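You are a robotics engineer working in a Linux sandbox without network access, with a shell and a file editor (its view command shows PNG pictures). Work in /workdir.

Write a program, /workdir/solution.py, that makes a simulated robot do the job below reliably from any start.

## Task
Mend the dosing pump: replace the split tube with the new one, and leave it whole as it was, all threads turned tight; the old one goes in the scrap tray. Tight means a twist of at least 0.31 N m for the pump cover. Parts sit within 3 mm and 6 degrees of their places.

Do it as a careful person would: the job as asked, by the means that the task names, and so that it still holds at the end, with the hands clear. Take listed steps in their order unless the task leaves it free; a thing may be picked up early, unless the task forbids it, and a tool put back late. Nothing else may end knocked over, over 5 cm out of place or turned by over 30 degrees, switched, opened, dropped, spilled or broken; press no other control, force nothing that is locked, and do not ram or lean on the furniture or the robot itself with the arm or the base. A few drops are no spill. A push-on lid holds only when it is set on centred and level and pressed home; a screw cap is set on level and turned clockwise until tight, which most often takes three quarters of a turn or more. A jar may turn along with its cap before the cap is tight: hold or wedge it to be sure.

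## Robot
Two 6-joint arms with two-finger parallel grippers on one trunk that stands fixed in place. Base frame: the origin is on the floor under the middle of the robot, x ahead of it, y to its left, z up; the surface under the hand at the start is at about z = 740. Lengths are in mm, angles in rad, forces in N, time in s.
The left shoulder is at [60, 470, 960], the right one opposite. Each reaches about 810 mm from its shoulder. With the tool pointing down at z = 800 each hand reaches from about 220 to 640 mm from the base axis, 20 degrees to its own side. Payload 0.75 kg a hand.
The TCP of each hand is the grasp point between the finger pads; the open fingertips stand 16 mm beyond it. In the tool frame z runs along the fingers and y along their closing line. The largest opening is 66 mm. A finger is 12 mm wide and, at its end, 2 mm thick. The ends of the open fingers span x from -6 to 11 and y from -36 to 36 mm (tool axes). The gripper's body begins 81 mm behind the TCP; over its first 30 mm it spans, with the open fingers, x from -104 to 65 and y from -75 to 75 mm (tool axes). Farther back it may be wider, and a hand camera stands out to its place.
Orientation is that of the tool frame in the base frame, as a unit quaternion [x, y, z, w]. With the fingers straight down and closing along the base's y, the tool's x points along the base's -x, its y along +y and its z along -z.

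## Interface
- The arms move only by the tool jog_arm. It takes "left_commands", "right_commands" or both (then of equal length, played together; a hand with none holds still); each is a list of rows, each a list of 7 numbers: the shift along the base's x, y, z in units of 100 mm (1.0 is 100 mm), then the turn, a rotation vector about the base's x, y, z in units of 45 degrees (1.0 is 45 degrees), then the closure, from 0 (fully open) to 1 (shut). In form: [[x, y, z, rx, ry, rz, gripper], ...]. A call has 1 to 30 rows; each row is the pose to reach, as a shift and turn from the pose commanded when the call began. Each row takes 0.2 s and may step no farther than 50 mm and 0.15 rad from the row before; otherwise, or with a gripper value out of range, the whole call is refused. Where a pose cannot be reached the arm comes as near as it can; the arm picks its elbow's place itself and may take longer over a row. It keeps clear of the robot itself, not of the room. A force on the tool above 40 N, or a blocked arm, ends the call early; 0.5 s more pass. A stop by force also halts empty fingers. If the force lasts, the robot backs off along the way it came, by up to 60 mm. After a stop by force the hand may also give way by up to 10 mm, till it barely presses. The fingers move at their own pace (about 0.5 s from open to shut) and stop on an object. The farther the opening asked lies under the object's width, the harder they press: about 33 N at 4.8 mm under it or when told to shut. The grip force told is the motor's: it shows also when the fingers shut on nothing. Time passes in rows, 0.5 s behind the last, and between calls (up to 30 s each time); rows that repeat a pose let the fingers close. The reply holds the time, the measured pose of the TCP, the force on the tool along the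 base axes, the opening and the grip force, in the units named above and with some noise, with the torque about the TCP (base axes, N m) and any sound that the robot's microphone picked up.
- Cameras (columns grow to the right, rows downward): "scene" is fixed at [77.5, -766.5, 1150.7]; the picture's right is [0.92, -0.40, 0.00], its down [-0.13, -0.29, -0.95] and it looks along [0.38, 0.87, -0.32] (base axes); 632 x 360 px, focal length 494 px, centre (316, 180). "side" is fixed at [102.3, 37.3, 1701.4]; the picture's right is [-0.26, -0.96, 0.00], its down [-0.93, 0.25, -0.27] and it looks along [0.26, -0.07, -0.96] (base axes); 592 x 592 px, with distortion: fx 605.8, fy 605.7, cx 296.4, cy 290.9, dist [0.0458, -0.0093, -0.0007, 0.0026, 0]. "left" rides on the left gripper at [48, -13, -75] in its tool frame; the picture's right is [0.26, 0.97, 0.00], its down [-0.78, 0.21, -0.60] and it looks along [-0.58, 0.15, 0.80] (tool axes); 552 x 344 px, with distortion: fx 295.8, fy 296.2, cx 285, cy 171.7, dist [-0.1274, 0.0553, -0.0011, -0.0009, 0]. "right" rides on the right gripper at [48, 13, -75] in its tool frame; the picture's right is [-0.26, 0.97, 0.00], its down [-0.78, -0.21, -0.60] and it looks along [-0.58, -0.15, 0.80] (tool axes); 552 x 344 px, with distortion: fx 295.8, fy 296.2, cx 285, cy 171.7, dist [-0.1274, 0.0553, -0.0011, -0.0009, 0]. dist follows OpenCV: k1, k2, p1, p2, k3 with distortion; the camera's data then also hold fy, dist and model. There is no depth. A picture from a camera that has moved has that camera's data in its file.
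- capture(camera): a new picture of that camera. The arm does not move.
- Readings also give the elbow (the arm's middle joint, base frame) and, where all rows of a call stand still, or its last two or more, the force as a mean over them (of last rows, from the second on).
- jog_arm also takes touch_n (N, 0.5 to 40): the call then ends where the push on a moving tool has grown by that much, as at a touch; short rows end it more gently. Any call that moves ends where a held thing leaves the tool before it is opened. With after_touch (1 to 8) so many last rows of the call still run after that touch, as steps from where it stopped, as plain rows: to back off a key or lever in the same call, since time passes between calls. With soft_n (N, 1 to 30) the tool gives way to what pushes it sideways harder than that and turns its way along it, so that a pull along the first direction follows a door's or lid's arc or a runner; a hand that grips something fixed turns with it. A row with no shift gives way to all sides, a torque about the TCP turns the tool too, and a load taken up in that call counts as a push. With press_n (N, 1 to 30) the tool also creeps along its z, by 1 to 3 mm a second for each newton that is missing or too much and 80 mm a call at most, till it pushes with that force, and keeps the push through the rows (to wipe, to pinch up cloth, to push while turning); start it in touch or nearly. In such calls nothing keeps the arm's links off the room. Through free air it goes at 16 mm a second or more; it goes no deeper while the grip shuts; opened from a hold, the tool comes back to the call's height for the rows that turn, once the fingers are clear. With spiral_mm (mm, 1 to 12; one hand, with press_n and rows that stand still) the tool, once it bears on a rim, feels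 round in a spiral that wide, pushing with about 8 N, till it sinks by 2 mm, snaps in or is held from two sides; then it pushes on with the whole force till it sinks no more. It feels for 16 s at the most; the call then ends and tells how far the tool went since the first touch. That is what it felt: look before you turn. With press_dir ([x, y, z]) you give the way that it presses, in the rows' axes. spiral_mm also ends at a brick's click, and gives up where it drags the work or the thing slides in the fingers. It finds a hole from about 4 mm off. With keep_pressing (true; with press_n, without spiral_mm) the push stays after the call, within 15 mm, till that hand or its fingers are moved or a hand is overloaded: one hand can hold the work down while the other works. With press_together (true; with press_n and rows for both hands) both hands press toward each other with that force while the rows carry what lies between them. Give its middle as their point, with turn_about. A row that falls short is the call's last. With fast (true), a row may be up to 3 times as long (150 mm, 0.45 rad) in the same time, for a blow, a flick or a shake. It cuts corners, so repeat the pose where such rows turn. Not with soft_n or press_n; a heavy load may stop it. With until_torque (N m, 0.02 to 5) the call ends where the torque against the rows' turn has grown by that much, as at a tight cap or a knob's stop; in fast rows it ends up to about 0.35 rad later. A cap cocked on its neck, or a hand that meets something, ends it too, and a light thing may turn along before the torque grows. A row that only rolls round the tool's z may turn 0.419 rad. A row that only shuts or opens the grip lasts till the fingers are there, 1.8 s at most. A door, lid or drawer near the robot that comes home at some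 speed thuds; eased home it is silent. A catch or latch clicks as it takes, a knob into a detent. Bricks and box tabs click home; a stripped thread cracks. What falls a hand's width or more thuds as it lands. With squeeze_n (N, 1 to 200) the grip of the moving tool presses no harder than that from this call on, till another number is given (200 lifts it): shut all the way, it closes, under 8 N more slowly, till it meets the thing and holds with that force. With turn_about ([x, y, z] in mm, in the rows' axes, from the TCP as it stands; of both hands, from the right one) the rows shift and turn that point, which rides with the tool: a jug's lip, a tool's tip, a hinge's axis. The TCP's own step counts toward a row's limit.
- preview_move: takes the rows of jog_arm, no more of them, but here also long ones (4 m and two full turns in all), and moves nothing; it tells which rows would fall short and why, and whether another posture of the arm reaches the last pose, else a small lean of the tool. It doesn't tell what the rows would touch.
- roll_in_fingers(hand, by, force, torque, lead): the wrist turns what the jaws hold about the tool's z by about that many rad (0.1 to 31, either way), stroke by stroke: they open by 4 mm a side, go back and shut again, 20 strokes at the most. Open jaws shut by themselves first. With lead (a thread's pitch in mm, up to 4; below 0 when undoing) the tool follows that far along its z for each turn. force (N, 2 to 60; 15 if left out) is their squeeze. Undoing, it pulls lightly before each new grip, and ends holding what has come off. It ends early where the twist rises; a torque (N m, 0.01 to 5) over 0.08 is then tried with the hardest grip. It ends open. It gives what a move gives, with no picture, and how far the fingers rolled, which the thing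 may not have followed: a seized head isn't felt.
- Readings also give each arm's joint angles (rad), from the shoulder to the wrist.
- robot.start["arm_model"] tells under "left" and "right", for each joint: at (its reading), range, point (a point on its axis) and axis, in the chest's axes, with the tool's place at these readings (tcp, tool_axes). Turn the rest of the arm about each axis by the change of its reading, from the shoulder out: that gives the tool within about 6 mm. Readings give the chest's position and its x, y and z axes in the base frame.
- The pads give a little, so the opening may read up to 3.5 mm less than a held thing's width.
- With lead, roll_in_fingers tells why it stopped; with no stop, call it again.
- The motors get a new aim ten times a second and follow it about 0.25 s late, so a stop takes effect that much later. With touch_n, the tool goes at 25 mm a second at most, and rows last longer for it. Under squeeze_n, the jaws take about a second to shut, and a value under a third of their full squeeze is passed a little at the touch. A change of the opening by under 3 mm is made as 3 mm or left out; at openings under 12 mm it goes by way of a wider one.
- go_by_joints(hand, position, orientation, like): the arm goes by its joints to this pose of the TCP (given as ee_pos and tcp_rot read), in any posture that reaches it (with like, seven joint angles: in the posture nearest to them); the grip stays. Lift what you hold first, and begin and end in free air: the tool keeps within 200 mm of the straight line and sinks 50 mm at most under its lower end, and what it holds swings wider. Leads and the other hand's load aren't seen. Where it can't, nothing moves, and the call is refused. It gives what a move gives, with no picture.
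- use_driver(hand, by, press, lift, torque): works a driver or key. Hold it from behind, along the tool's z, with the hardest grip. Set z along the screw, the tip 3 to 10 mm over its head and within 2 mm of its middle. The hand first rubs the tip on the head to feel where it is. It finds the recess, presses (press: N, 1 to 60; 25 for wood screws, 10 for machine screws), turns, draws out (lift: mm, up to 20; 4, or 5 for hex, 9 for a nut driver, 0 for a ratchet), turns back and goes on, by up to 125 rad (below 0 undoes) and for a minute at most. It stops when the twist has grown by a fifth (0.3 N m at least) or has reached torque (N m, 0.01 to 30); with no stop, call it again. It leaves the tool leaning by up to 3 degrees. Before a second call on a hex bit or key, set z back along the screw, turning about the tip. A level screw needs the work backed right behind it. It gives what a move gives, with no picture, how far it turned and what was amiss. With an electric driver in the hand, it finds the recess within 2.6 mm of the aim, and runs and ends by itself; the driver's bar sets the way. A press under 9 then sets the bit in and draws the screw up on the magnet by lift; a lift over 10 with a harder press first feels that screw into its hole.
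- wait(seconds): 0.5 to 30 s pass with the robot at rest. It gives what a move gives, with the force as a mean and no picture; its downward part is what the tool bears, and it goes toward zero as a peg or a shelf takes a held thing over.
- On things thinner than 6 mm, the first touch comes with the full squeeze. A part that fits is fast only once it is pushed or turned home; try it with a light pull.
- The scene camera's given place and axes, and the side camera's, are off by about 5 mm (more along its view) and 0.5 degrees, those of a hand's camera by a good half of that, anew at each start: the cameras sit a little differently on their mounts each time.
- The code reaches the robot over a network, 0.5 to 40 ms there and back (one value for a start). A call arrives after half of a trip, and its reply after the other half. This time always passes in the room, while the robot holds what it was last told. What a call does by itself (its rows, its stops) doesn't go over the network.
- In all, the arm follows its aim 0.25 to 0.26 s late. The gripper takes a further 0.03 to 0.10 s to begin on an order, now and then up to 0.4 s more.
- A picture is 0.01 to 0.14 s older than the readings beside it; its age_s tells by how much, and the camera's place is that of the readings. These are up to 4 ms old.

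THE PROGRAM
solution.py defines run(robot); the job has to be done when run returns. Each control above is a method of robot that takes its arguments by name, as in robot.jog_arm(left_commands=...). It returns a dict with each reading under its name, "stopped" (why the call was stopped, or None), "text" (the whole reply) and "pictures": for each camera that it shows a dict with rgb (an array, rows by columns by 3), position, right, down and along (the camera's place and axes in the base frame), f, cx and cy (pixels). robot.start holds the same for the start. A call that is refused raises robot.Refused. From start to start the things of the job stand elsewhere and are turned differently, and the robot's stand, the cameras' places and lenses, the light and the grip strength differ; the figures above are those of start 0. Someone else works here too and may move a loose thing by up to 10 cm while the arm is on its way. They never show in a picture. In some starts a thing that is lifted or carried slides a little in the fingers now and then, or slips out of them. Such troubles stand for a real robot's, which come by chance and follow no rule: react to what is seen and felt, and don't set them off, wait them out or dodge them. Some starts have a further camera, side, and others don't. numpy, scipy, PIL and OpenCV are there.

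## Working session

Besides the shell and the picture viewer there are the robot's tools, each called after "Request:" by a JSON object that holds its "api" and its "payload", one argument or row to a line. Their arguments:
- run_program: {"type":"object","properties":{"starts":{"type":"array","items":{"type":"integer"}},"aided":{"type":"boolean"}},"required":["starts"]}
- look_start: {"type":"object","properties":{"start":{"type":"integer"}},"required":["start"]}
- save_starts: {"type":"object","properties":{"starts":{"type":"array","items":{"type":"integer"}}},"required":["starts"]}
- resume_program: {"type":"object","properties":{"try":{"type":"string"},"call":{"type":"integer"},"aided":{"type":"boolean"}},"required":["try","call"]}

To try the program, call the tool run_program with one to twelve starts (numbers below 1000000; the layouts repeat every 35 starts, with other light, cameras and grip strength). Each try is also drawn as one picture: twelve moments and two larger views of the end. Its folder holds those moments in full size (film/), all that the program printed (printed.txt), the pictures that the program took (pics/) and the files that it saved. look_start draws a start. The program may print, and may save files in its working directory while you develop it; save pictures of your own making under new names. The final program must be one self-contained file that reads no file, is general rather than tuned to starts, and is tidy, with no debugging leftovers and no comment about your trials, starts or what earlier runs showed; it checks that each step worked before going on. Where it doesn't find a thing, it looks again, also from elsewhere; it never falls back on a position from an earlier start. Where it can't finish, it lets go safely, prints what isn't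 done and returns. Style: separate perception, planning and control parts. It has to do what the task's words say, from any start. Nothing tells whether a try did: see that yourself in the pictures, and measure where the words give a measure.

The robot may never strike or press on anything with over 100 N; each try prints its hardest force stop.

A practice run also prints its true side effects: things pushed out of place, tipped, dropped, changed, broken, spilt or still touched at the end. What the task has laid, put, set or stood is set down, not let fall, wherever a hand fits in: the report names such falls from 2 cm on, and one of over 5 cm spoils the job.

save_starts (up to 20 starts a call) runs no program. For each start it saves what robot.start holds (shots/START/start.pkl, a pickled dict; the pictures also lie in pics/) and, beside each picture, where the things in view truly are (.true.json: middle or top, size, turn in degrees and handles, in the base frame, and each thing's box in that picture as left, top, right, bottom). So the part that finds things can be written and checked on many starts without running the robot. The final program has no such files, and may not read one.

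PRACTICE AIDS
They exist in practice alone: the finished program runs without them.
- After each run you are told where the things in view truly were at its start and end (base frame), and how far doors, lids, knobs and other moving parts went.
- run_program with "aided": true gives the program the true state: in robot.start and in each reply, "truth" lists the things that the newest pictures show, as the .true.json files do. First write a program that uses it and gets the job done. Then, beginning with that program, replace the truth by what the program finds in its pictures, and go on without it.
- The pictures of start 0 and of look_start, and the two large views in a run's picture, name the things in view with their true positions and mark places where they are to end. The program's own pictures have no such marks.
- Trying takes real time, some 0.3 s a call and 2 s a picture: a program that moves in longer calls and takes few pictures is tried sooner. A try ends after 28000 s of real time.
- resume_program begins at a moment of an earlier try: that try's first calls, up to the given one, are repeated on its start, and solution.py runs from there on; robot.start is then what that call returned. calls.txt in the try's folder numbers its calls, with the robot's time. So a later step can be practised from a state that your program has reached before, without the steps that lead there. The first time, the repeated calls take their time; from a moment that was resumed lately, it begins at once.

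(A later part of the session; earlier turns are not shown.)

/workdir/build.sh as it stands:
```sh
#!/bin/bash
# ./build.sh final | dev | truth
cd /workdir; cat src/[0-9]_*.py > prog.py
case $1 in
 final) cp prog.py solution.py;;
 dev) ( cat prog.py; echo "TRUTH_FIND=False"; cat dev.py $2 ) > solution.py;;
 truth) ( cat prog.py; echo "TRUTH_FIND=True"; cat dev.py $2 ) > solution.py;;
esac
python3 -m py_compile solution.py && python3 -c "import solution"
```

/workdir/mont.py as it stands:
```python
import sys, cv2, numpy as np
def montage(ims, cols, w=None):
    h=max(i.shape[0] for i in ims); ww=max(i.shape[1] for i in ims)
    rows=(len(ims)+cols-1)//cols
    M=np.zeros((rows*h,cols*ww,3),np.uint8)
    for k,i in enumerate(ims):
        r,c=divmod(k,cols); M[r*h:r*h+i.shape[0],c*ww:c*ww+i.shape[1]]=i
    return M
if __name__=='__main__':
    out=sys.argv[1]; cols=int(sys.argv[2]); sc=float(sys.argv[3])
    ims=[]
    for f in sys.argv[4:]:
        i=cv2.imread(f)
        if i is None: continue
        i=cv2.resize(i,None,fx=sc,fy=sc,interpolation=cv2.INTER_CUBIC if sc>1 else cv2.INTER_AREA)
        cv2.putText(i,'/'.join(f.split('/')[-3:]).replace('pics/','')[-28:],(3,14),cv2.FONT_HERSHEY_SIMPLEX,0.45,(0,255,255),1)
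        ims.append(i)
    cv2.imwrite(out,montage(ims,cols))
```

```bash
cd /workdir && cat src/5_job.py; cat dev.py; cat lg.sh; cat tools.py
```

```text
# =============================================================================
# The job
# =============================================================================

LOOKOUT = pose((25, 0, -65))    # from a grip back to where the camera sees the whole part
HOVER = pose((0, 0, -24))       # from a grip back to where the fingers are just clear
TWIST = 0.45                    # N m beyond the wrist's friction; tight is 0.31


class Job:
    def __init__(self, robot):
        link = Link(robot)
        self.arms = [Arm(link, side) for side in ("left", "right")]
        self.scene = Scene()
        self.arm = None
        self.holds = {}
        self.room = None

    # ---- getting about

    def rest(self, arm):
        if arm.pose[2, 3] < 930:
            arm.rise(950 - arm.pose[2, 3])
        arm.travel(aim((300, arm.kinematics.outward * 350, 1030)))

    def use(self, arm):
        """Makes an arm the working one; the other keeps out of its way."""
        if arm is not self.arm:
            self.rest(next(other for other in self.arms if other is not arm))
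            self.arm = arm
        if not arm.load:
            arm.open()

    def nearest_arm(self):
        return min(self.arms, key=lambda arm: arm.kinematics.span(aim(self.scene.poses[PUMP][:3, 3])))

    def move(self, goal):
        """Takes the working hand up, over everything known, and down to a pose."""
        arm = self.arm
        if self.scene.poses:
            hanging = 20 + (arm.load.handle[2] - arm.load.foot if arm.load else 16)
            safe = self.scene.top(without=arm.load) + hanging
            if arm.pose[2, 3] < safe - 5:
                arm.rise(safe - arm.pose[2, 3])
            if goal[2, 3] < safe - 5:
                arm.travel(moved(goal, (0, 0, safe - goal[2, 3])))
        arm.travel(goal)

    # ---- looking

    def look(self):
        """A picture from the working hand; what it holds is measured anew in it."""
        arm, picture = self.arm, self.arm.look()
        if arm.load:
            self.scene.put(arm.load, arm.pose @ arm.load_pose)
            self.scene.refine_held(picture, arm.load, arm.pose)
            arm.load_pose = inverse(arm.pose) @ self.scene.poses[arm.load]
        return picture

    def locate(self, part, near=None):
        """Looks over the table from one place after another till a part is found."""
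        near = self.scene.poses[part][:3, 3] if near is None else near
        for arm, view in plan_views([self.arm] if self.arm and self.arm.load else self.arms, near)[:12]:
            self.use(arm)
            self.move(view)
            if self.scene.find(self.look(), part):
                return
        raise Setback(f"the {part.name} is not to be seen")

    def look_from(self, view, part):
        """Brings the camera to a pose in a part's frame and measures the part from there."""
        arm = self.arm
        for _ in range(4):
            before = self.scene.poses[part]
            self.use(arm)
            self.move(before @ view)
            picture = self.look()
            if not self.scene.find(picture, part):
                self.locate(part)
            elif length(apply(before, part.middle) - apply(self.scene.poses[part], part.middle)) < 25:
                return picture
        raise Setback(f"the {part.name} does not stay in view")

    def view_pump(self, view):
        """Measures the pump from a pose in its frame, and levels the working arm by it."""
        picture = self.look_from(view, PUMP)
        correction = self.arm.level(self.scene.poses[PUMP], PUMP_Z)
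        self.scene.put(PUMP, correction @ self.scene.poses[PUMP])
        picture.camera = correction @ picture.camera
        return picture

    def offset_in_pump(self, part):
        """Looks at a part and at the pump below it; returns the part's pose in the pump's frame."""
        picture = self.look()
        if not (self.scene.refine_pump(picture) if self.arm.load else self.scene.find(picture, PUMP)):
            raise Setback("the pump is not where it was")
        if not (part is self.arm.load or self.scene.find(picture, part)):
            raise Setback(f"the {part.name} is not where it was")
        return self.scene.in_pump(part)

    def view_cover(self, direction):
        """Measures the cover on the pump, from above the grip for a turn; returns its pose in the pump's frame."""
        self.use(self.nearest_arm())
        grip = plan_wing_grip(self.arm, self.scene.poses[COVER], direction)
        picture = self.view_pump(inverse(self.scene.poses[PUMP]) @ grip @ LOOKOUT)
        if not (self.scene.find(picture, COVER) and self.scene.is_on_pump(COVER)):
            raise Setback("the cover is not on the pump")
        return self.scene.in_pump(COVER)

    # ---- handling

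    def grasp(self, part, hold):
        """Closes the last few centimetres on a part and grips it."""
        arm, poses = self.arm, self.scene.poses
        arm.open(part.opening)
        arm.settle(poses[part] @ hold @ HOVER, 2.0, tries=3)
        if not self.scene.refine(self.look(), part):
            raise Setback(f"the {part.name} is not where it was")
        arm.settle(poses[part] @ hold, 1.0, tries=4)
        if not arm.close_on(part, poses[part]):
            raise Setback(f"the fingers missed the {part.name}")

    def choose_hold(self, part, target):
        arms = [self.nearest_arm()] if target is None else self.arms
        arm, hold = self.holds[part] = plan_hold(arms, self.scene, part, target, self.holds.get(part))
        self.use(arm)
        return hold

    def take(self, part, target=None):
        """Grips a part in a way that suits its target."""
        scene = self.scene
        for _ in range(4):
            before, hold = scene.poses[part], self.choose_hold(part, target)
            if part in scene.mounted:
                picture = self.view_pump(scene.in_pump(part) @ hold @ LOOKOUT)
                scene.unmount(part)
                if not scene.find(picture, part):
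                    continue
            else:
                self.look_from(hold @ LOOKOUT, part)
            change = inverse(before) @ scene.poses[part]
            if length(change[:3, 3]) < 25 and length(rotvec(change)) < 0.2:
                return self.grasp(part, hold)
        raise Setback(f"the {part.name} keeps moving")

    def release(self):
        arm = self.arm
        self.scene.put(arm.load, arm.pose @ arm.load_pose)
        arm.open(arm.load.opening)
        arm.rise(30)

    def set_down(self, target):
        """Sets the held part down by touch; tells whether its place was free."""
        arm = self.arm
        height = arm.tool_for(target)[2, 3]
        arm.go(arm.tool_for(moved(target, (0, 0, 27))))
        arm.lower(height)
        if arm.pose[2, 3] > height + 14:
            return False
        self.release()
        return True

    def put_aside(self, part):
        radius, spare = (48, 32) if part is COVER else (32, 0)
        for _ in range(3):
            place = plan_spot(self.arm, self.scene, self.room, radius, spare)
            self.room = np.minimum(self.room, length(TABLE_GRID - place) - radius)
            target = plan_parking(self.arm, self.scene, part, place)
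            self.move(self.arm.tool_for(moved(target, (0, 0, 50))))
            self.look()
            if self.set_down(target):
                return
        raise Setback(f"there is no place for the {part.name}")

    def shed_old_tube(self):
        """The rollers pinch the tube, so it rises with the rotor.

        Just clear of the shaft the rotor is tipped and twisted; the ring then holds the tube back, and it drops.
        """
        arm, scene = self.arm, self.scene
        scene.unmount(OLD_TUBE)
        sense = np.sign(arm.rolled)
        arm.settle(arm.tool_for(scene.poses[PUMP] @ lifted(23)), 1.2, tries=3)
        for attempt in range(4):
            tipped = scene.poses[PUMP] @ pose((0, 0, 23), turn((0.13 + 0.03 * attempt, 0, 0)))
            hold = inverse(arm.load_pose)
            arm.settle(tipped @ hold, 1.5, tries=2)
            for angle in (0.55 * sense, -0.3 * sense, 0):
                arm.go(arm.kinematics.within_reach(tipped @ lifted(0, angle) @ hold))
            if not scene.hangs_on_rotor(self.look(), OLD_TUBE):
                return arm.go(moved(arm.pose, (0, 0, 20)))
        raise Setback("the split tube sticks to the rotor")

    def lower_into_pump(self, part):
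        """Lines the held part up over its place and lowers it; starts again where it catches."""
        arm = self.arm

        def tool_at(offset):
            return arm.tool_for(self.scene.poses[PUMP] @ offset)

        self.move(tool_at(lifted(48)))
        self.offset_in_pump(part)
        arm.settle(tool_at(lifted(33)), 1.5, tries=2)
        self.offset_in_pump(part)
        for _ in range(5):
            gate, *way = plan_way_in(part, inverse(arm.load_pose))
            for _ in range(3):
                arm.settle(tool_at(gate), 0.7, tries=4)
                if fits(part, inverse(gate) @ self.offset_in_pump(part), 3, slack=1):
                    break
            for offset in way:
                arm.go(tool_at(offset))
            if part is COVER:
                arm.assume_load_level()
            if sits(part, self.offset_in_pump(part)):
                return arm.relax()
        raise Setback(f"the {part.name} does not go into its place")

    def install(self, part):
        scene = self.scene
        scene.unmount(part)
        self.view_pump(self.choose_hold(part, scene.poses[PUMP]) @ LOOKOUT)
        self.take(part, scene.poses[PUMP])
        self.lower_into_pump(part)
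        hold = inverse(self.arm.load_pose)
        self.release()
        self.arm.open()
        self.arm.travel(scene.poses[part] @ hold @ LOOKOUT)
        if not sits(part, self.offset_in_pump(part)):
            raise Setback(f"the {part.name} does not sit in its place")
        scene.mounted.append(part)

    def turn_cover(self, angle, **options):
        """Grips the cover's wing and turns it as far toward an angle as the wrist goes.

        Returns the angle that it turned, and whether the turn was stopped.
        """
        arm, cover, direction = self.arm, self.scene.poses[COVER], np.sign(angle)
        self.grasp(COVER, inverse(cover) @ plan_wing_grip(arm, cover, direction))
        start = arm.rolled
        arm.send([moved(arm.command, (0, 0, -4))])
        stopped = arm.roll(direction * min(abs(angle), ROLL_LIMIT + direction * start), PITCH, **options)
        return start - arm.rolled, bool(stopped)

    def unscrew_cover(self):
        angle = yaw_of(self.view_cover(1))
        goal = angle + plan_undo_turn(self.arm, self.scene.poses[COVER])
        for _ in range(6):
            angle += self.turn_cover(goal - angle)[0]
            self.arm.relax()
            self.release()
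            angle += wrap(yaw_of(self.view_cover(1)) - angle)
            if angle > goal - 0.25:
                return
        raise Setback("the cover does not turn")

    def pull_tight(self, friction):
        """Builds up the twist in small steps; tells whether the cover stands it without turning on."""
        firm = 0
        for _ in range(14):
            self.arm.roll(-0.018, rest=2)
            twist = self.arm.twist - friction
            firm += twist > 0.8 * TWIST
            if twist > TWIST or firm == 4:
                return True
        return False

    # ---- the steps

    def survey(self):
        poses = self.scene.poses
        self.locate(PUMP, near=np.array([430, 0]))
        for arm in sorted(self.arms, key=lambda arm: arm is not self.arm):
            self.use(arm)
            x, y, _ = poses[PUMP][:3, 3]
            self.view_pump(inverse(poses[PUMP]) @ aim((x - 70, y + 95 * arm.kinematics.outward, 980)))
        for part, side in ((SCRAP_TRAY, -1), (NEW_TUBE, 1)):
            self.locate(part, near=apply(poses[PUMP], (-150 * side, -30, 0)))
        arm = self.nearest_arm()
        self.use(arm)
        self.move(aim((poses[SCRAP_TRAY][0, 3] - 165, poses[PUMP][1, 3] + 280 * arm.kinematics.outward, 1040)))
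        self.room = self.scene.room(self.look())

    def remove_cover(self):
        if self.scene.is_on_pump(COVER):
            self.unscrew_cover()
        self.take(COVER)
        low = self.arm.pose
        self.arm.go(moved(low, (0, 0, 10)))
        self.look()
        if self.scene.poses[COVER][2, 3] < self.arm.pose[2, 3] - COVER.handle[2] - 9 or self.arm.pose[2, 3] < low[2, 3] + 3:
            raise Setback("the cover is still on its thread")
        self.put_aside(COVER)

    def remove_rotor(self):
        self.take(ROTOR)
        if self.scene.is_on_pump(ROTOR):
            self.shed_old_tube()
        self.put_aside(ROTOR)

    def scrap_old_tube(self):
        poses = self.scene.poses

        def target():
            return facing(poses[SCRAP_TRAY], poses[OLD_TUBE]) @ pose((0, 29, 4))

        self.take(OLD_TUBE, target())
        self.arm.go(moved(self.arm.pose, (0, 0, 30)))
        self.look_from(inverse(poses[SCRAP_TRAY]) @ self.arm.tool_for(moved(target(), (0, 0, 110))), SCRAP_TRAY)
        self.arm.travel(self.arm.tool_for(moved(target(), (0, 0, 45))))
        if not self.set_down(target()):
            raise Setback("the split tube does not go into the scrap tray")

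    def close_cover(self):
        if self.scene.is_on_pump(COVER):
            self.unscrew_cover()
            self.scene.put(COVER, facing(self.scene.poses[COVER], self.scene.poses[PUMP]))
        self.install(COVER)
        turned = 0.0
        while turned > -3.5 * np.pi:
            self.view_cover(-1)
            self.arm.roll(-0.1, rest=2)
            friction = np.clip(self.arm.twist, 0.05, 0.3)
            angle, stopped = self.turn_cover(-2 * np.pi, step=0.08, until_torque=0.3)
            turned += angle
            tight = stopped and self.pull_tight(friction)
            self.arm.relax()
            self.release()
            if tight and turned > -2.5:
                raise Setback("the cover jams on its thread")
            if tight:
                return
        raise Setback("the cover does not take its thread")

    # ---- running

    def let_go(self):
        """Frees the working hand without letting anything fall."""
        arm = self.arm
        if arm and arm.load:
            arm.relax()
            arm.lower(TABLE_Z + arm.load.handle[2] - arm.load.foot)
            self.release()
        elif arm:
            arm.open(min(max(arm.opening, 34), FULL_OPENING))
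            arm.rise(30)

    def attempt(self, step):
        for _ in range(4):
            try:
                step()
                return True
            except Setback as setback:
                print(f"Setback: {setback}.")
                try:
                    self.let_go()
                except Setback as further:
                    print(f"Setback: {further}.")
        return False

    def run(self):
        steps = [("find the parts", self.survey),
                 ("take the cover off", self.remove_cover),
                 ("take the rotor out", self.remove_rotor),
                 ("put the split tube in the scrap tray", self.scrap_old_tube),
                 ("fit the new tube", lambda: self.install(NEW_TUBE)),
                 ("fit the rotor", lambda: self.install(ROTOR)),
                 ("screw the cover on tight", self.close_cover)]
        while steps and self.attempt(steps[0][1]):
            print(f"Done: {steps.pop(0)[0]}.")
        for name, _ in steps:
            print(f"Not done: {name}.")
        if self.arm:
            self.attempt(lambda: self.rest(self.arm))


def fits(part, offset, height, slack):
    """Whether a part's pose in the pump's frame is centred, level and no higher than given."""
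    aside = max(length(offset[:2, 3]), abs(apply(offset, part.handle * (1, 1, 0))[0]))
    return aside < slack and offset[2, 3] < height and tilt_of(offset) < np.radians(1.5 * slack)


def sits(part, offset):
    return fits(part, offset, (THREAD_START if part is COVER else 0) + 2.2, slack=2.4)


def run(robot):
    Job(robot).run()


# ======================= dev only =======================
import pickle, time, traceback
np.set_printoptions(suppress=True,precision=2,linewidth=200)
import builtins
OUT=[]
def print(*a):
    OUT.append(' '.join(str(x) for x in a))
    if OUT[-1].startswith(('Setback','Not done','END','Traceback')): builtins.print(OUT[-1][-600:])
TRUTH={}; LOG=[]; MOVES=[]; FITS=[]; N=[0]; SEEN=[{}]; JOB=[None]; T0=time.time()
NAMES={PUMP:'dosing pump',SCRAP_TRAY:'scrap tray',OLD_TUBE:'split tube',NEW_TUBE:'new tube',ROTOR:'pump rotor',COVER:'pump cover'}
def true_pose(part,T):
    t=T.get(NAMES[part])
    if not t: return None
    dz,dy={PUMP:(18,15),SCRAP_TRAY:(-15,0),OLD_TUBE:(-15,28),NEW_TUBE:(-15,28),ROTOR:(-18,0),COVER:(-42.5,0)}[part]
    return upright(np.add(t['centre'],(0,0,dz)),np.radians(t['yaw']))@pose((0,dy,0))
def say(m):
    l,y=lean_and_yaw(m); return '(%.1f %.1f %.1f|%.1f %.1f %.1f)'%(*m[:3,3],*np.degrees([l[0],l[1],y]))
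def saytool(m): return say(m@pose(rotation=TOOL_DOWN))
def tsay(part):
    t=SEEN[0].get(NAMES[part]); 
    return 'T'+say(true_pose(part,SEEN[0])).split('|')[0].replace('.0','')+'|t%d y%d)'%(t['tilt'],t['yaw']) if t else 'T-'
def trel(part):
    a,b=true_pose(PUMP,TRUTH),true_pose(part,TRUTH)
    if a is None or b is None: return ''
    r=inverse(a)@b; return 'T(%.0f %.0f %.0f|t%d y%.0f)'%(*r[:3,3],TRUTH[NAMES[part]]['tilt'],np.degrees(yaw_of(r)))
def wrapm(cls,name):
    def deco(f):
        old=getattr(cls,name); setattr(cls,name,lambda self,*a,**k:f(old,self,*a,**k)); return f
    return deco
@wrapm(Link,'call')
def _(old,self,name,**k):
    r=old(self,name,**k); N[0]+=1
    if name=='capture':
        SEEN[0]={t['name']:t for t in r.get('truth',[]) if 'centre' in t}; TRUTH.update(SEEN[0])
    extra=[l for l in r['text'].split('\n') if l and not l.startswith(('left_','right_','chest','time_s','left joints','right joints','stopped','picture','truth','stops so far'))]
    if r.get('stopped'): print(f'[{N[0]}] STOP',r['stopped'][:60] if 'as much as was asked' in r['stopped'] and N[0]>70 else r['stopped'][:400])
    if extra and name!='capture': print(f'[{N[0]}] TEXT',extra)
    return r
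@wrapm(Arm,'look')
def _(old,self):
    p=old(self); p.n=N[0]; j=JOB[0]
    LOG.append(dict(n=N[0],side=self.side,camera=p.camera,mount=self.mount,opening=self.opening,truth=SEEN[0],poses={k.name:v for k,v in j.scene.poses.items()},mounted=[k.name for k in j.scene.mounted],load=self.load and self.load.name,joints=self.joints,errors=self.reading_errors,data={k:v for k,v in self.link.readings['pictures'][self.side].items() if k!='rgb'}))
    return p
@wrapm(Arm,'send')
def _(old,self,commands,rest=1,**k):
    a=(self.side,self.commanded_joints(),self.joints,self.slack.copy())
    try: return old(self,commands,rest,**k)
    finally: MOVES.append(a+(self.commanded_joints(),self.joints,self.link.readings['stopped'],len(commands),self.load and self.load.name,N[0],self.reading('ft_force'),self.reading('moment'),self.kinematics.sag(self.joints)-self.kinematics.sag(a[2])))
def show(arm,tag):
    print(f'[{N[0]}] {tag} {arm.side[0]}',saytool(arm.pose),'s%d'%arm.kinematics.span(arm.pose),'F',*np.round(arm.reading('ft_force')).astype(int),'M',*arm.reading('moment'),'tw%.2f'%arm.twist,'w',arm.opening)
@wrapm(Arm,'settle')
def _(old,self,goal,tol,tries=5):
    n=N[0]; old(self,goal,tol,tries); g=self.kinematics.within_reach(goal)
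    print('   settle',N[0]-n,'tol',tol,(g[:3,3]-self.pose[:3,3]).round(1),np.degrees(length(rotvec(g@inverse(self.pose)))).round(1))
for _n in ('close_on','roll','lower'):
    @wrapm(Arm,_n)
    def _(old,self,*a,_n=_n,**k):
        r=old(self,*a,**k); show(self,_n); return r
@wrapm(Arm,'level')
def _(old,self,seen,h):
    r=old(self,seen,h); print('   level',self.side,(self.reading_errors*1000).round()); return r
@wrapm(Scene,'fit')
def _(old,self,picture,part,guess,search,frame=None):
    f=old(self,picture,part,guess,search,frame); FITS.append((picture.n,part.name,guess,search and tuple(search),frame,tuple(f)))
    if search is HUNG: print('      hung %.2f/%d c%.2f'%(f.share,f.edges,f.colour),say(inverse(self.poses[PUMP])@f.pose))
    return f
VERBOSE=[True]
@wrapm(Job,'offset_in_pump')
def _(old,self,part):
    VERBOSE[0]=False; n=len(FITS)
    try: r=old(self,part)
    finally: VERBOSE[0]=True
    print(f'[{N[0]}] rel {part.name}',say(r),trel(part),*['%.2f'%f[5][2] for f in FITS[n:]],'F',*np.round(self.arm.reading('ft_force')).astype(int)); return r
@wrapm(Scene,'hangs_on_rotor')
def _(old,self,*a):
    r=old(self,*a); print('   hangs',r,'rotor',say(self.in_pump(ROTOR)),trel(ROTOR),'tube',trel(OLD_TUBE)); return r
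@wrapm(Scene,'fits_anywhere')
def _(old,self,picture,part):
    v=VERBOSE[0]; VERBOSE[0]=False; r=old(self,picture,part); VERBOSE[0]=v
    print(f'   anywhere{picture.n} {part.name}',*['%.2f/%d c%.2f %s'%(f.share,f.edges,f.colour,say(f.pose)) for f in sorted(r,key=lambda f:-f.share)[:2]],tsay(part)); return r
@wrapm(Scene,'accept')
def _(old,self,part,fits,**k):
    r=old(self,part,fits,**k)
    if VERBOSE[0] or not r: print(f'   fit{N[0]} {part.name}',*['%.2f/%d c%.2f'%(f.share,f.edges,f.colour) for f in fits[:3]],say(self.poses[part]) if r else 'NOT SEEN',tsay(part))
    return r
_spot=plan_spot
def plan_spot(arm,scene,room,*a):
    r=_spot(arm,scene,room,*a); print('   spot',r,'room %.0f'%room[np.unravel_index(length(TABLE_GRID-r).argmin(),room.shape)]); return r
_plan=plan_hold
def plan_hold(arms,scene,part,target,former):
    arm,hold=_plan(arms,scene,part,target,former); print('   plan',part.name,arm.side,saytool(hold),[int(arm.kinematics.span(p@hold)) for p in (scene.poses[part],target) if p is not None]); return arm,hold
def run(robot):
    try:
        JOB[0]=Job(robot); print('mounts',[a.mount[:3,3] for a in JOB[0].arms]); JOB[0].run()
    except Exception: print(traceback.format_exc())
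    finally:
        pickle.dump(dict(log=LOG,moves=MOVES,fits=FITS),open('log.pkl','wb')); print('END',N[0],'calls',JOB[0].arms[0].link.readings['time_s'],'s; cpu',round(time.process_time()),*[p.name+trel(p) for p in (NEW_TUBE,ROTOR)])
        open('dev.txt','w').write('\n'.join(OUT)+'\n')
#!/bin/bash
# lg.sh run [grep -v pattern]
grep -v "${2:-settle\|level\|   fit}" /workdir/runs/$1/dev.txt | sed 's/STOP stopped in row \([0-9]*\).*as much as was asked.*/STOP row \1/; s/-0\.0/0.0/g' | cut -c1-165
import pickle,sys,glob,os,cv2,numpy as np
from prog import *
from mont import montage
np.set_printoptions(suppress=True,precision=2,linewidth=200)
PARTS={p.name:p for p in (PUMP,SCRAP_TRAY,OLD_TUBE,NEW_TUBE,ROTOR,COVER)}
NAMES={PUMP:'dosing pump',SCRAP_TRAY:'scrap tray',OLD_TUBE:'split tube',NEW_TUBE:'new tube',ROTOR:'pump rotor',COVER:'pump cover'}
def true_pose(part,T):
    t=T.get(NAMES[part])
    if not t: return None
    dz,dy={PUMP:(18,15),SCRAP_TRAY:(-15,0),OLD_TUBE:(-15,28),NEW_TUBE:(-15,28),ROTOR:(-18,0),COVER:(-42.5,0)}[part]
    return upright(np.add(t['centre'],(0,0,dz)),np.radians(t['yaw']))@pose((0,dy,0))
def say(m):
    l,y=lean_and_yaw(m); return '(%.1f %.1f %.1f|%.1f %.1f %.1f)'%(*m[:3,3],*np.degrees([l[0],l[1],y]))
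class Run:
    def __init__(s,name):
        s.dir=glob.glob(f'runs/{name}')[0]; d=pickle.load(open(s.dir+'/log.pkl','rb')); s.log={e['n']:e for e in d['log']}; s.fits=d['fits']; s.moves=d['moves']; s.name=s.dir[5:]
        s.files=dict(zip(s.log,sorted((f for f in glob.glob(s.dir+'/pics/*.png') if '/000_' not in f),key=lambda f:int(os.path.basename(f).split('_')[0]))))
    def picture(s,n):
        e=s.log[n]; rgb=cv2.imread(s.files[n])[...,::-1]; tool=inverse(e['mount'])
        p=Picture(dict(e['data'],rgb=rgb),e['camera'],placed_fingers(BLADES,tool,e['opening'])+placed_fingers(KNUCKLES,tool,e['opening'])); p.n=n; p.rgb=rgb; p.e=e
        return p
    def scene(s,n,after=True):
        e=s.log[n]; sc=Scene(); sc.poses={PARTS[k]:v for k,v in e['poses'].items()}; sc.mounted=[PARTS[k] for k in e['mounted']]
        if after:
            for f in s.fits:
                if f[0]==n and f[5][2]>0.3: sc.put(PARTS[f[1]],f[5][0])
        return sc
def draw(p,poses,s=1.5,crop=None,label='',gamma=0.75):
    rgb=p.shades@np.linalg.inv(OPPONENT).T
    im=cv2.resize(np.clip((np.clip(rgb,0,2)*0.85)**gamma*255,0,255).astype(np.uint8)[...,::-1],None,fx=s,fy=s,interpolation=cv2.INTER_CUBIC)
    bodies=[(k.shape,inverse(p.camera)@m) for k,m in poses.items()]
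    for b in bodies:
        o=visible_outline(p,[b],[q for q in bodies if q is not b]+p.fingers)
        for q in (p.pixels(flat(o.points))+0.5)*s-0.5: cv2.circle(im,tuple(int(v) for v in np.round(q*16)),14,(0,255,0),-1,cv2.LINE_AA,4)
    if crop: x,y,w,h=[int(v*s) for v in crop]; im=im[y:y+h,x:x+w].copy()
    cv2.putText(im,label,(3,14),cv2.FONT_HERSHEY_SIMPLEX,0.5,(0,255,255),1)
    return im
if __name__=='__main__':
    # tools.py cols scale [crop=x,y,w,h] run:n,n,n ...
    cols=int(sys.argv[1]); sc=float(sys.argv[2]); ims=[]; crop=None; raw=False
    for a in sys.argv[3:]:
        if a.startswith('crop='): crop=[int(v) for v in a[5:].split(',')]; continue
        if a=='raw': raw=not raw; continue
        name,ns=a.split(':'); r=Run(name)
        for n in map(int,ns.split(',')): ims.append(draw(r.picture(n),{} if raw else r.scene(n).poses,sc,crop,f'{r.name}:{n}'))
    cv2.imwrite('v/a.png',montage(ims,cols))
```

```bash
cd /workdir && ./build.sh dev && ls runs | tail -5
```

```text
016_start0
016_start23
017_start0
017_start2
017_start23
```

Request:
{"api": "run_program", "payload": {
  "starts": [2,3,4,6],
  "aided": true
}}

```text
start 2: the program ran to its end; ended at 357 s after 239 calls; force stops 0; side effects: none; picture: runs/018_start2/film.png
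truly, at the start (base frame, mm): dosing pump middle [437.0, 28.0, 789.0], turned -74.0 degrees; new tube middle [453.0, 175.0, 760.0], turned -102.0 degrees; pump rotor middle [452.0, 32.0, 825.0], turned -74.0 degrees; pump cover middle [452.0, 32.0, 849.0], turned -74.0 degrees; split tube middle [425.0, 25.0, 822.0], turned -74.0 degrees; scrap tray top [428.0, -126.0, 749.0], turned -91.0 degrees; scrap tray middle [428.0, -126.0, 760.0], turned -91.0 degrees; service tray middle [441.0, 22.0, 748.0], turned -91.0 degrees
truly, at the end (base frame, mm): dosing pump middle [448.0, 20.0, 789.0], turned 99.0 degrees; new tube middle [453.0, 174.0, 760.0], turned -102.0 degrees; pump rotor middle [333.0, 395.0, 758.0], turned -72.0 degrees; pump cover middle [430.0, 329.0, 763.0], turned -92.0 degrees; split tube middle [459.0, 22.0, 822.0], turned 99.0 degrees; scrap tray top [431.0, -137.0, 749.0], turned -91.0 degrees; blue coupling middle [411.0, -441.0, 748.0], turned 0.0 degrees; red coupling middle [368.0, -551.0, 748.0], turned 0.0 degrees; red coupling middle [497.0, -431.0, 748.0], turned 0.0 degrees; black plug middle [325.0, -583.0, 748.0], turned 180.0 degrees; scrap tray middle [431.0, -137.0, 760.0], turned -91.0 degrees; detergent pack middle [614.0, -454.0, 822.0], turned -90.0 degrees; blue coupling middle [454.0, -601.0, 748.0], turned 0.0 degrees; rinse aid pack middle [614.0, -555.0, 822.0], turned -90.0 degrees; blue hose middle [412.0, -675.0, 744.0]
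Setback: the cover is still on its thread.
Setback: no hand can move the split tube.
Setback: no hand can move the split tube.
Setback: no hand can move the split tube.
Setback: no hand can move the split tube.
Not done: put the split tube in the scrap tray.
Not done: fit the new tube.
Not done: fit the rotor.
Not done: screw the cover on tight.
END 239 calls 357.2 s; cpu 14 new tubeT(141 -70 -62|t0 y159) rotorT(386 35 -19|t2 y-171)

start 3: the program ran to its end; ended at 660 s after 447 calls; force stops 0; side effects: none; picture: runs/018_start3/film.png
truly, at the start (base frame, mm): dosing pump middle [413.0, 15.0, 789.0], turned -96.0 degrees; new tube middle [371.0, 143.0, 760.0], turned -88.0 degrees; pump rotor middle [428.0, 14.0, 825.0], turned -96.0 degrees; pump cover middle [428.0, 14.0, 849.0], turned -96.0 degrees; split tube middle [401.0, 17.0, 822.0], turned -96.0 degrees; scrap tray top [438.0, -163.0, 749.0], turned -88.0 degrees; scrap tray middle [438.0, -163.0, 760.0], turned -88.0 degrees; service tray middle [443.0, -15.0, 748.0], turned -88.0 degrees; blue coupling middle [411.0, -441.0, 748.0], turned 0.0 degrees; red coupling middle [497.0, -431.0, 748.0], turned 0.0 degrees; pump leaflet middle [757.0, -63.0, 873.0], turned -83.0 degrees
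truly, at the end (base frame, mm): dosing pump middle [447.0, 22.0, 789.0], turned 92.0 degrees; new tube middle [458.0, 22.0, 822.0], turned 92.0 degrees; pump rotor middle [432.0, 21.0, 825.0], turned 90.0 degrees; pump cover middle [432.0, 21.0, 850.0], turned 102.0 degrees; split tube middle [436.0, -167.0, 764.0], turned -88.0 degrees; scrap tray top [439.0, -165.0, 749.0], turned -88.0 degrees; blue coupling middle [411.0, -441.0, 748.0], turned 0.0 degrees; red coupling middle [497.0, -431.0, 748.0], turned 0.0 degrees; red coupling middle [368.0, -551.0, 748.0], turned 0.0 degrees; scrap tray middle [439.0, -165.0, 760.0], turned -88.0 degrees; black plug middle [325.0, -583.0, 748.0], turned 180.0 degrees; detergent pack middle [614.0, -454.0, 822.0], turned -90.0 degrees; blue coupling middle [454.0, -601.0, 748.0], turned 0.0 degrees; rinse aid pack middle [614.0, -555.0, 822.0], turned -90.0 degrees
Setback: the new tube does not sit in its place.
Setback: the cover does not sit in its place.
END 447 calls 660.1 s; cpu 40 new tubeT(-0 2 0|t0 y-0) rotorT(1 -0 0|t0 y-1)

start 4: the program ran to its end; ended at 463 s after 312 calls; force stops 0; side effects: none; picture: runs/018_start4/film.png
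truly, at the start (base frame, mm): dosing pump middle [456.0, 81.0, 789.0], turned -91.0 degrees; new tube middle [407.0, 224.0, 760.0], turned -93.0 degrees; pump rotor middle [471.0, 81.0, 825.0], turned -91.0 degrees; pump cover middle [471.0, 81.0, 849.0], turned -91.0 degrees; split tube middle [444.0, 82.0, 822.0], turned -91.0 degrees; scrap tray top [446.0, -87.0, 749.0], turned -93.0 degrees; scrap tray middle [446.0, -87.0, 760.0], turned -93.0 degrees; service tray middle [465.0, 61.0, 748.0], turned -93.0 degrees
truly, at the end (base frame, mm): dosing pump middle [458.0, 81.0, 789.0], turned -91.0 degrees; new tube middle [447.0, 81.0, 822.0], turned -91.0 degrees; pump rotor middle [473.0, 80.0, 825.0], turned -90.0 degrees; pump cover middle [473.0, 80.0, 850.0], turned -80.0 degrees; split tube middle [446.0, -88.0, 764.0], turned -93.0 degrees; scrap tray top [447.0, -87.0, 749.0], turned -93.0 degrees; blue coupling middle [411.0, -391.0, 748.0], turned 0.0 degrees; red coupling middle [368.0, -501.0, 748.0], turned 0.0 degrees; black plug middle [325.0, -533.0, 748.0], turned 180.0 degrees; red coupling middle [497.0, -381.0, 748.0], turned 0.0 degrees; detergent pack middle [614.0, -404.0, 822.0], turned -90.0 degrees; blue coupling middle [454.0, -551.0, 748.0], turned 0.0 degrees; scrap tray middle [447.0, -87.0, 760.0], turned -93.0 degrees; rinse aid pack middle [614.0, -505.0, 822.0], turned -90.0 degrees; blue hose middle [412.0, -625.0, 744.0]; service tray middle [466.0, 60.0, 748.0], turned -93.0 degrees
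END 312 calls 463.4 s; cpu 23 new tubeT(0 2 0|t0 y0) rotorT(1 0 0|t0 y1)

start 6: the program ran to its end; ended at 352 s after 217 calls; force stops 0; side effects: none; picture: runs/018_start6/film.png
truly, at the start (base frame, mm): dosing pump middle [411.0, -16.0, 789.0], turned -107.0 degrees; new tube middle [399.0, 119.0, 760.0], turned -93.0 degrees; pump rotor middle [425.0, -20.0, 825.0], turned -107.0 degrees; pump cover middle [425.0, -20.0, 849.0], turned -107.0 degrees; split tube middle [399.0, -12.0, 822.0], turned -107.0 degrees; scrap tray top [438.0, -192.0, 749.0], turned -93.0 degrees; scrap tray middle [438.0, -192.0, 760.0], turned -93.0 degrees; service tray middle [456.0, -45.0, 748.0], turned -93.0 degrees; blue coupling middle [411.0, -441.0, 748.0], turned 0.0 degrees; red coupling middle [497.0, -431.0, 748.0], turned 0.0 degrees; detergent pack middle [614.0, -454.0, 822.0], turned -90.0 degrees
truly, at the end (base frame, mm): dosing pump middle [451.0, -37.0, 789.0], turned 61.0 degrees; new tube middle [400.0, 120.0, 760.0], turned -93.0 degrees; pump rotor middle [452.0, -335.0, 758.0], turned -20.0 degrees; pump cover middle [352.0, -358.0, 763.0], turned 87.0 degrees; split tube middle [459.0, -194.0, 764.0], turned 87.0 degrees; scrap tray top [439.0, -191.0, 749.0], turned -93.0 degrees; blue coupling middle [411.0, -441.0, 748.0], turned 0.0 degrees; scrap tray middle [439.0, -191.0, 760.0], turned -93.0 degrees; red coupling middle [497.0, -431.0, 748.0], turned 0.0 degrees; red coupling middle [368.0, -551.0, 748.0], turned 0.0 degrees; black plug middle [325.0, -583.0, 748.0], turned 180.0 degrees; detergent pack middle [614.0, -454.0, 822.0], turned -90.0 degrees; blue coupling middle [454.0, -601.0, 748.0], turned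 0.0 degrees; rinse aid pack middle [614.0, -555.0, 822.0], turned -90.0 degrees; service tray middle [457.0, -44.0, 748.0], turned -93.0 degrees
Setback: the cover is still on its thread.
Setback: no hand can move the new tube.
Setback: no hand can move the new tube.
Setback: no hand can move the new tube.
Setback: no hand can move the new tube.
Not done: fit the new tube.
Not done: fit the rotor.
Not done: screw the cover on tight.
END 217 calls 351.6 s; cpu 22 new tubeT(125 80 -62|t0 y-154) rotorT(-260 -161 -67|t0 y-81)
```

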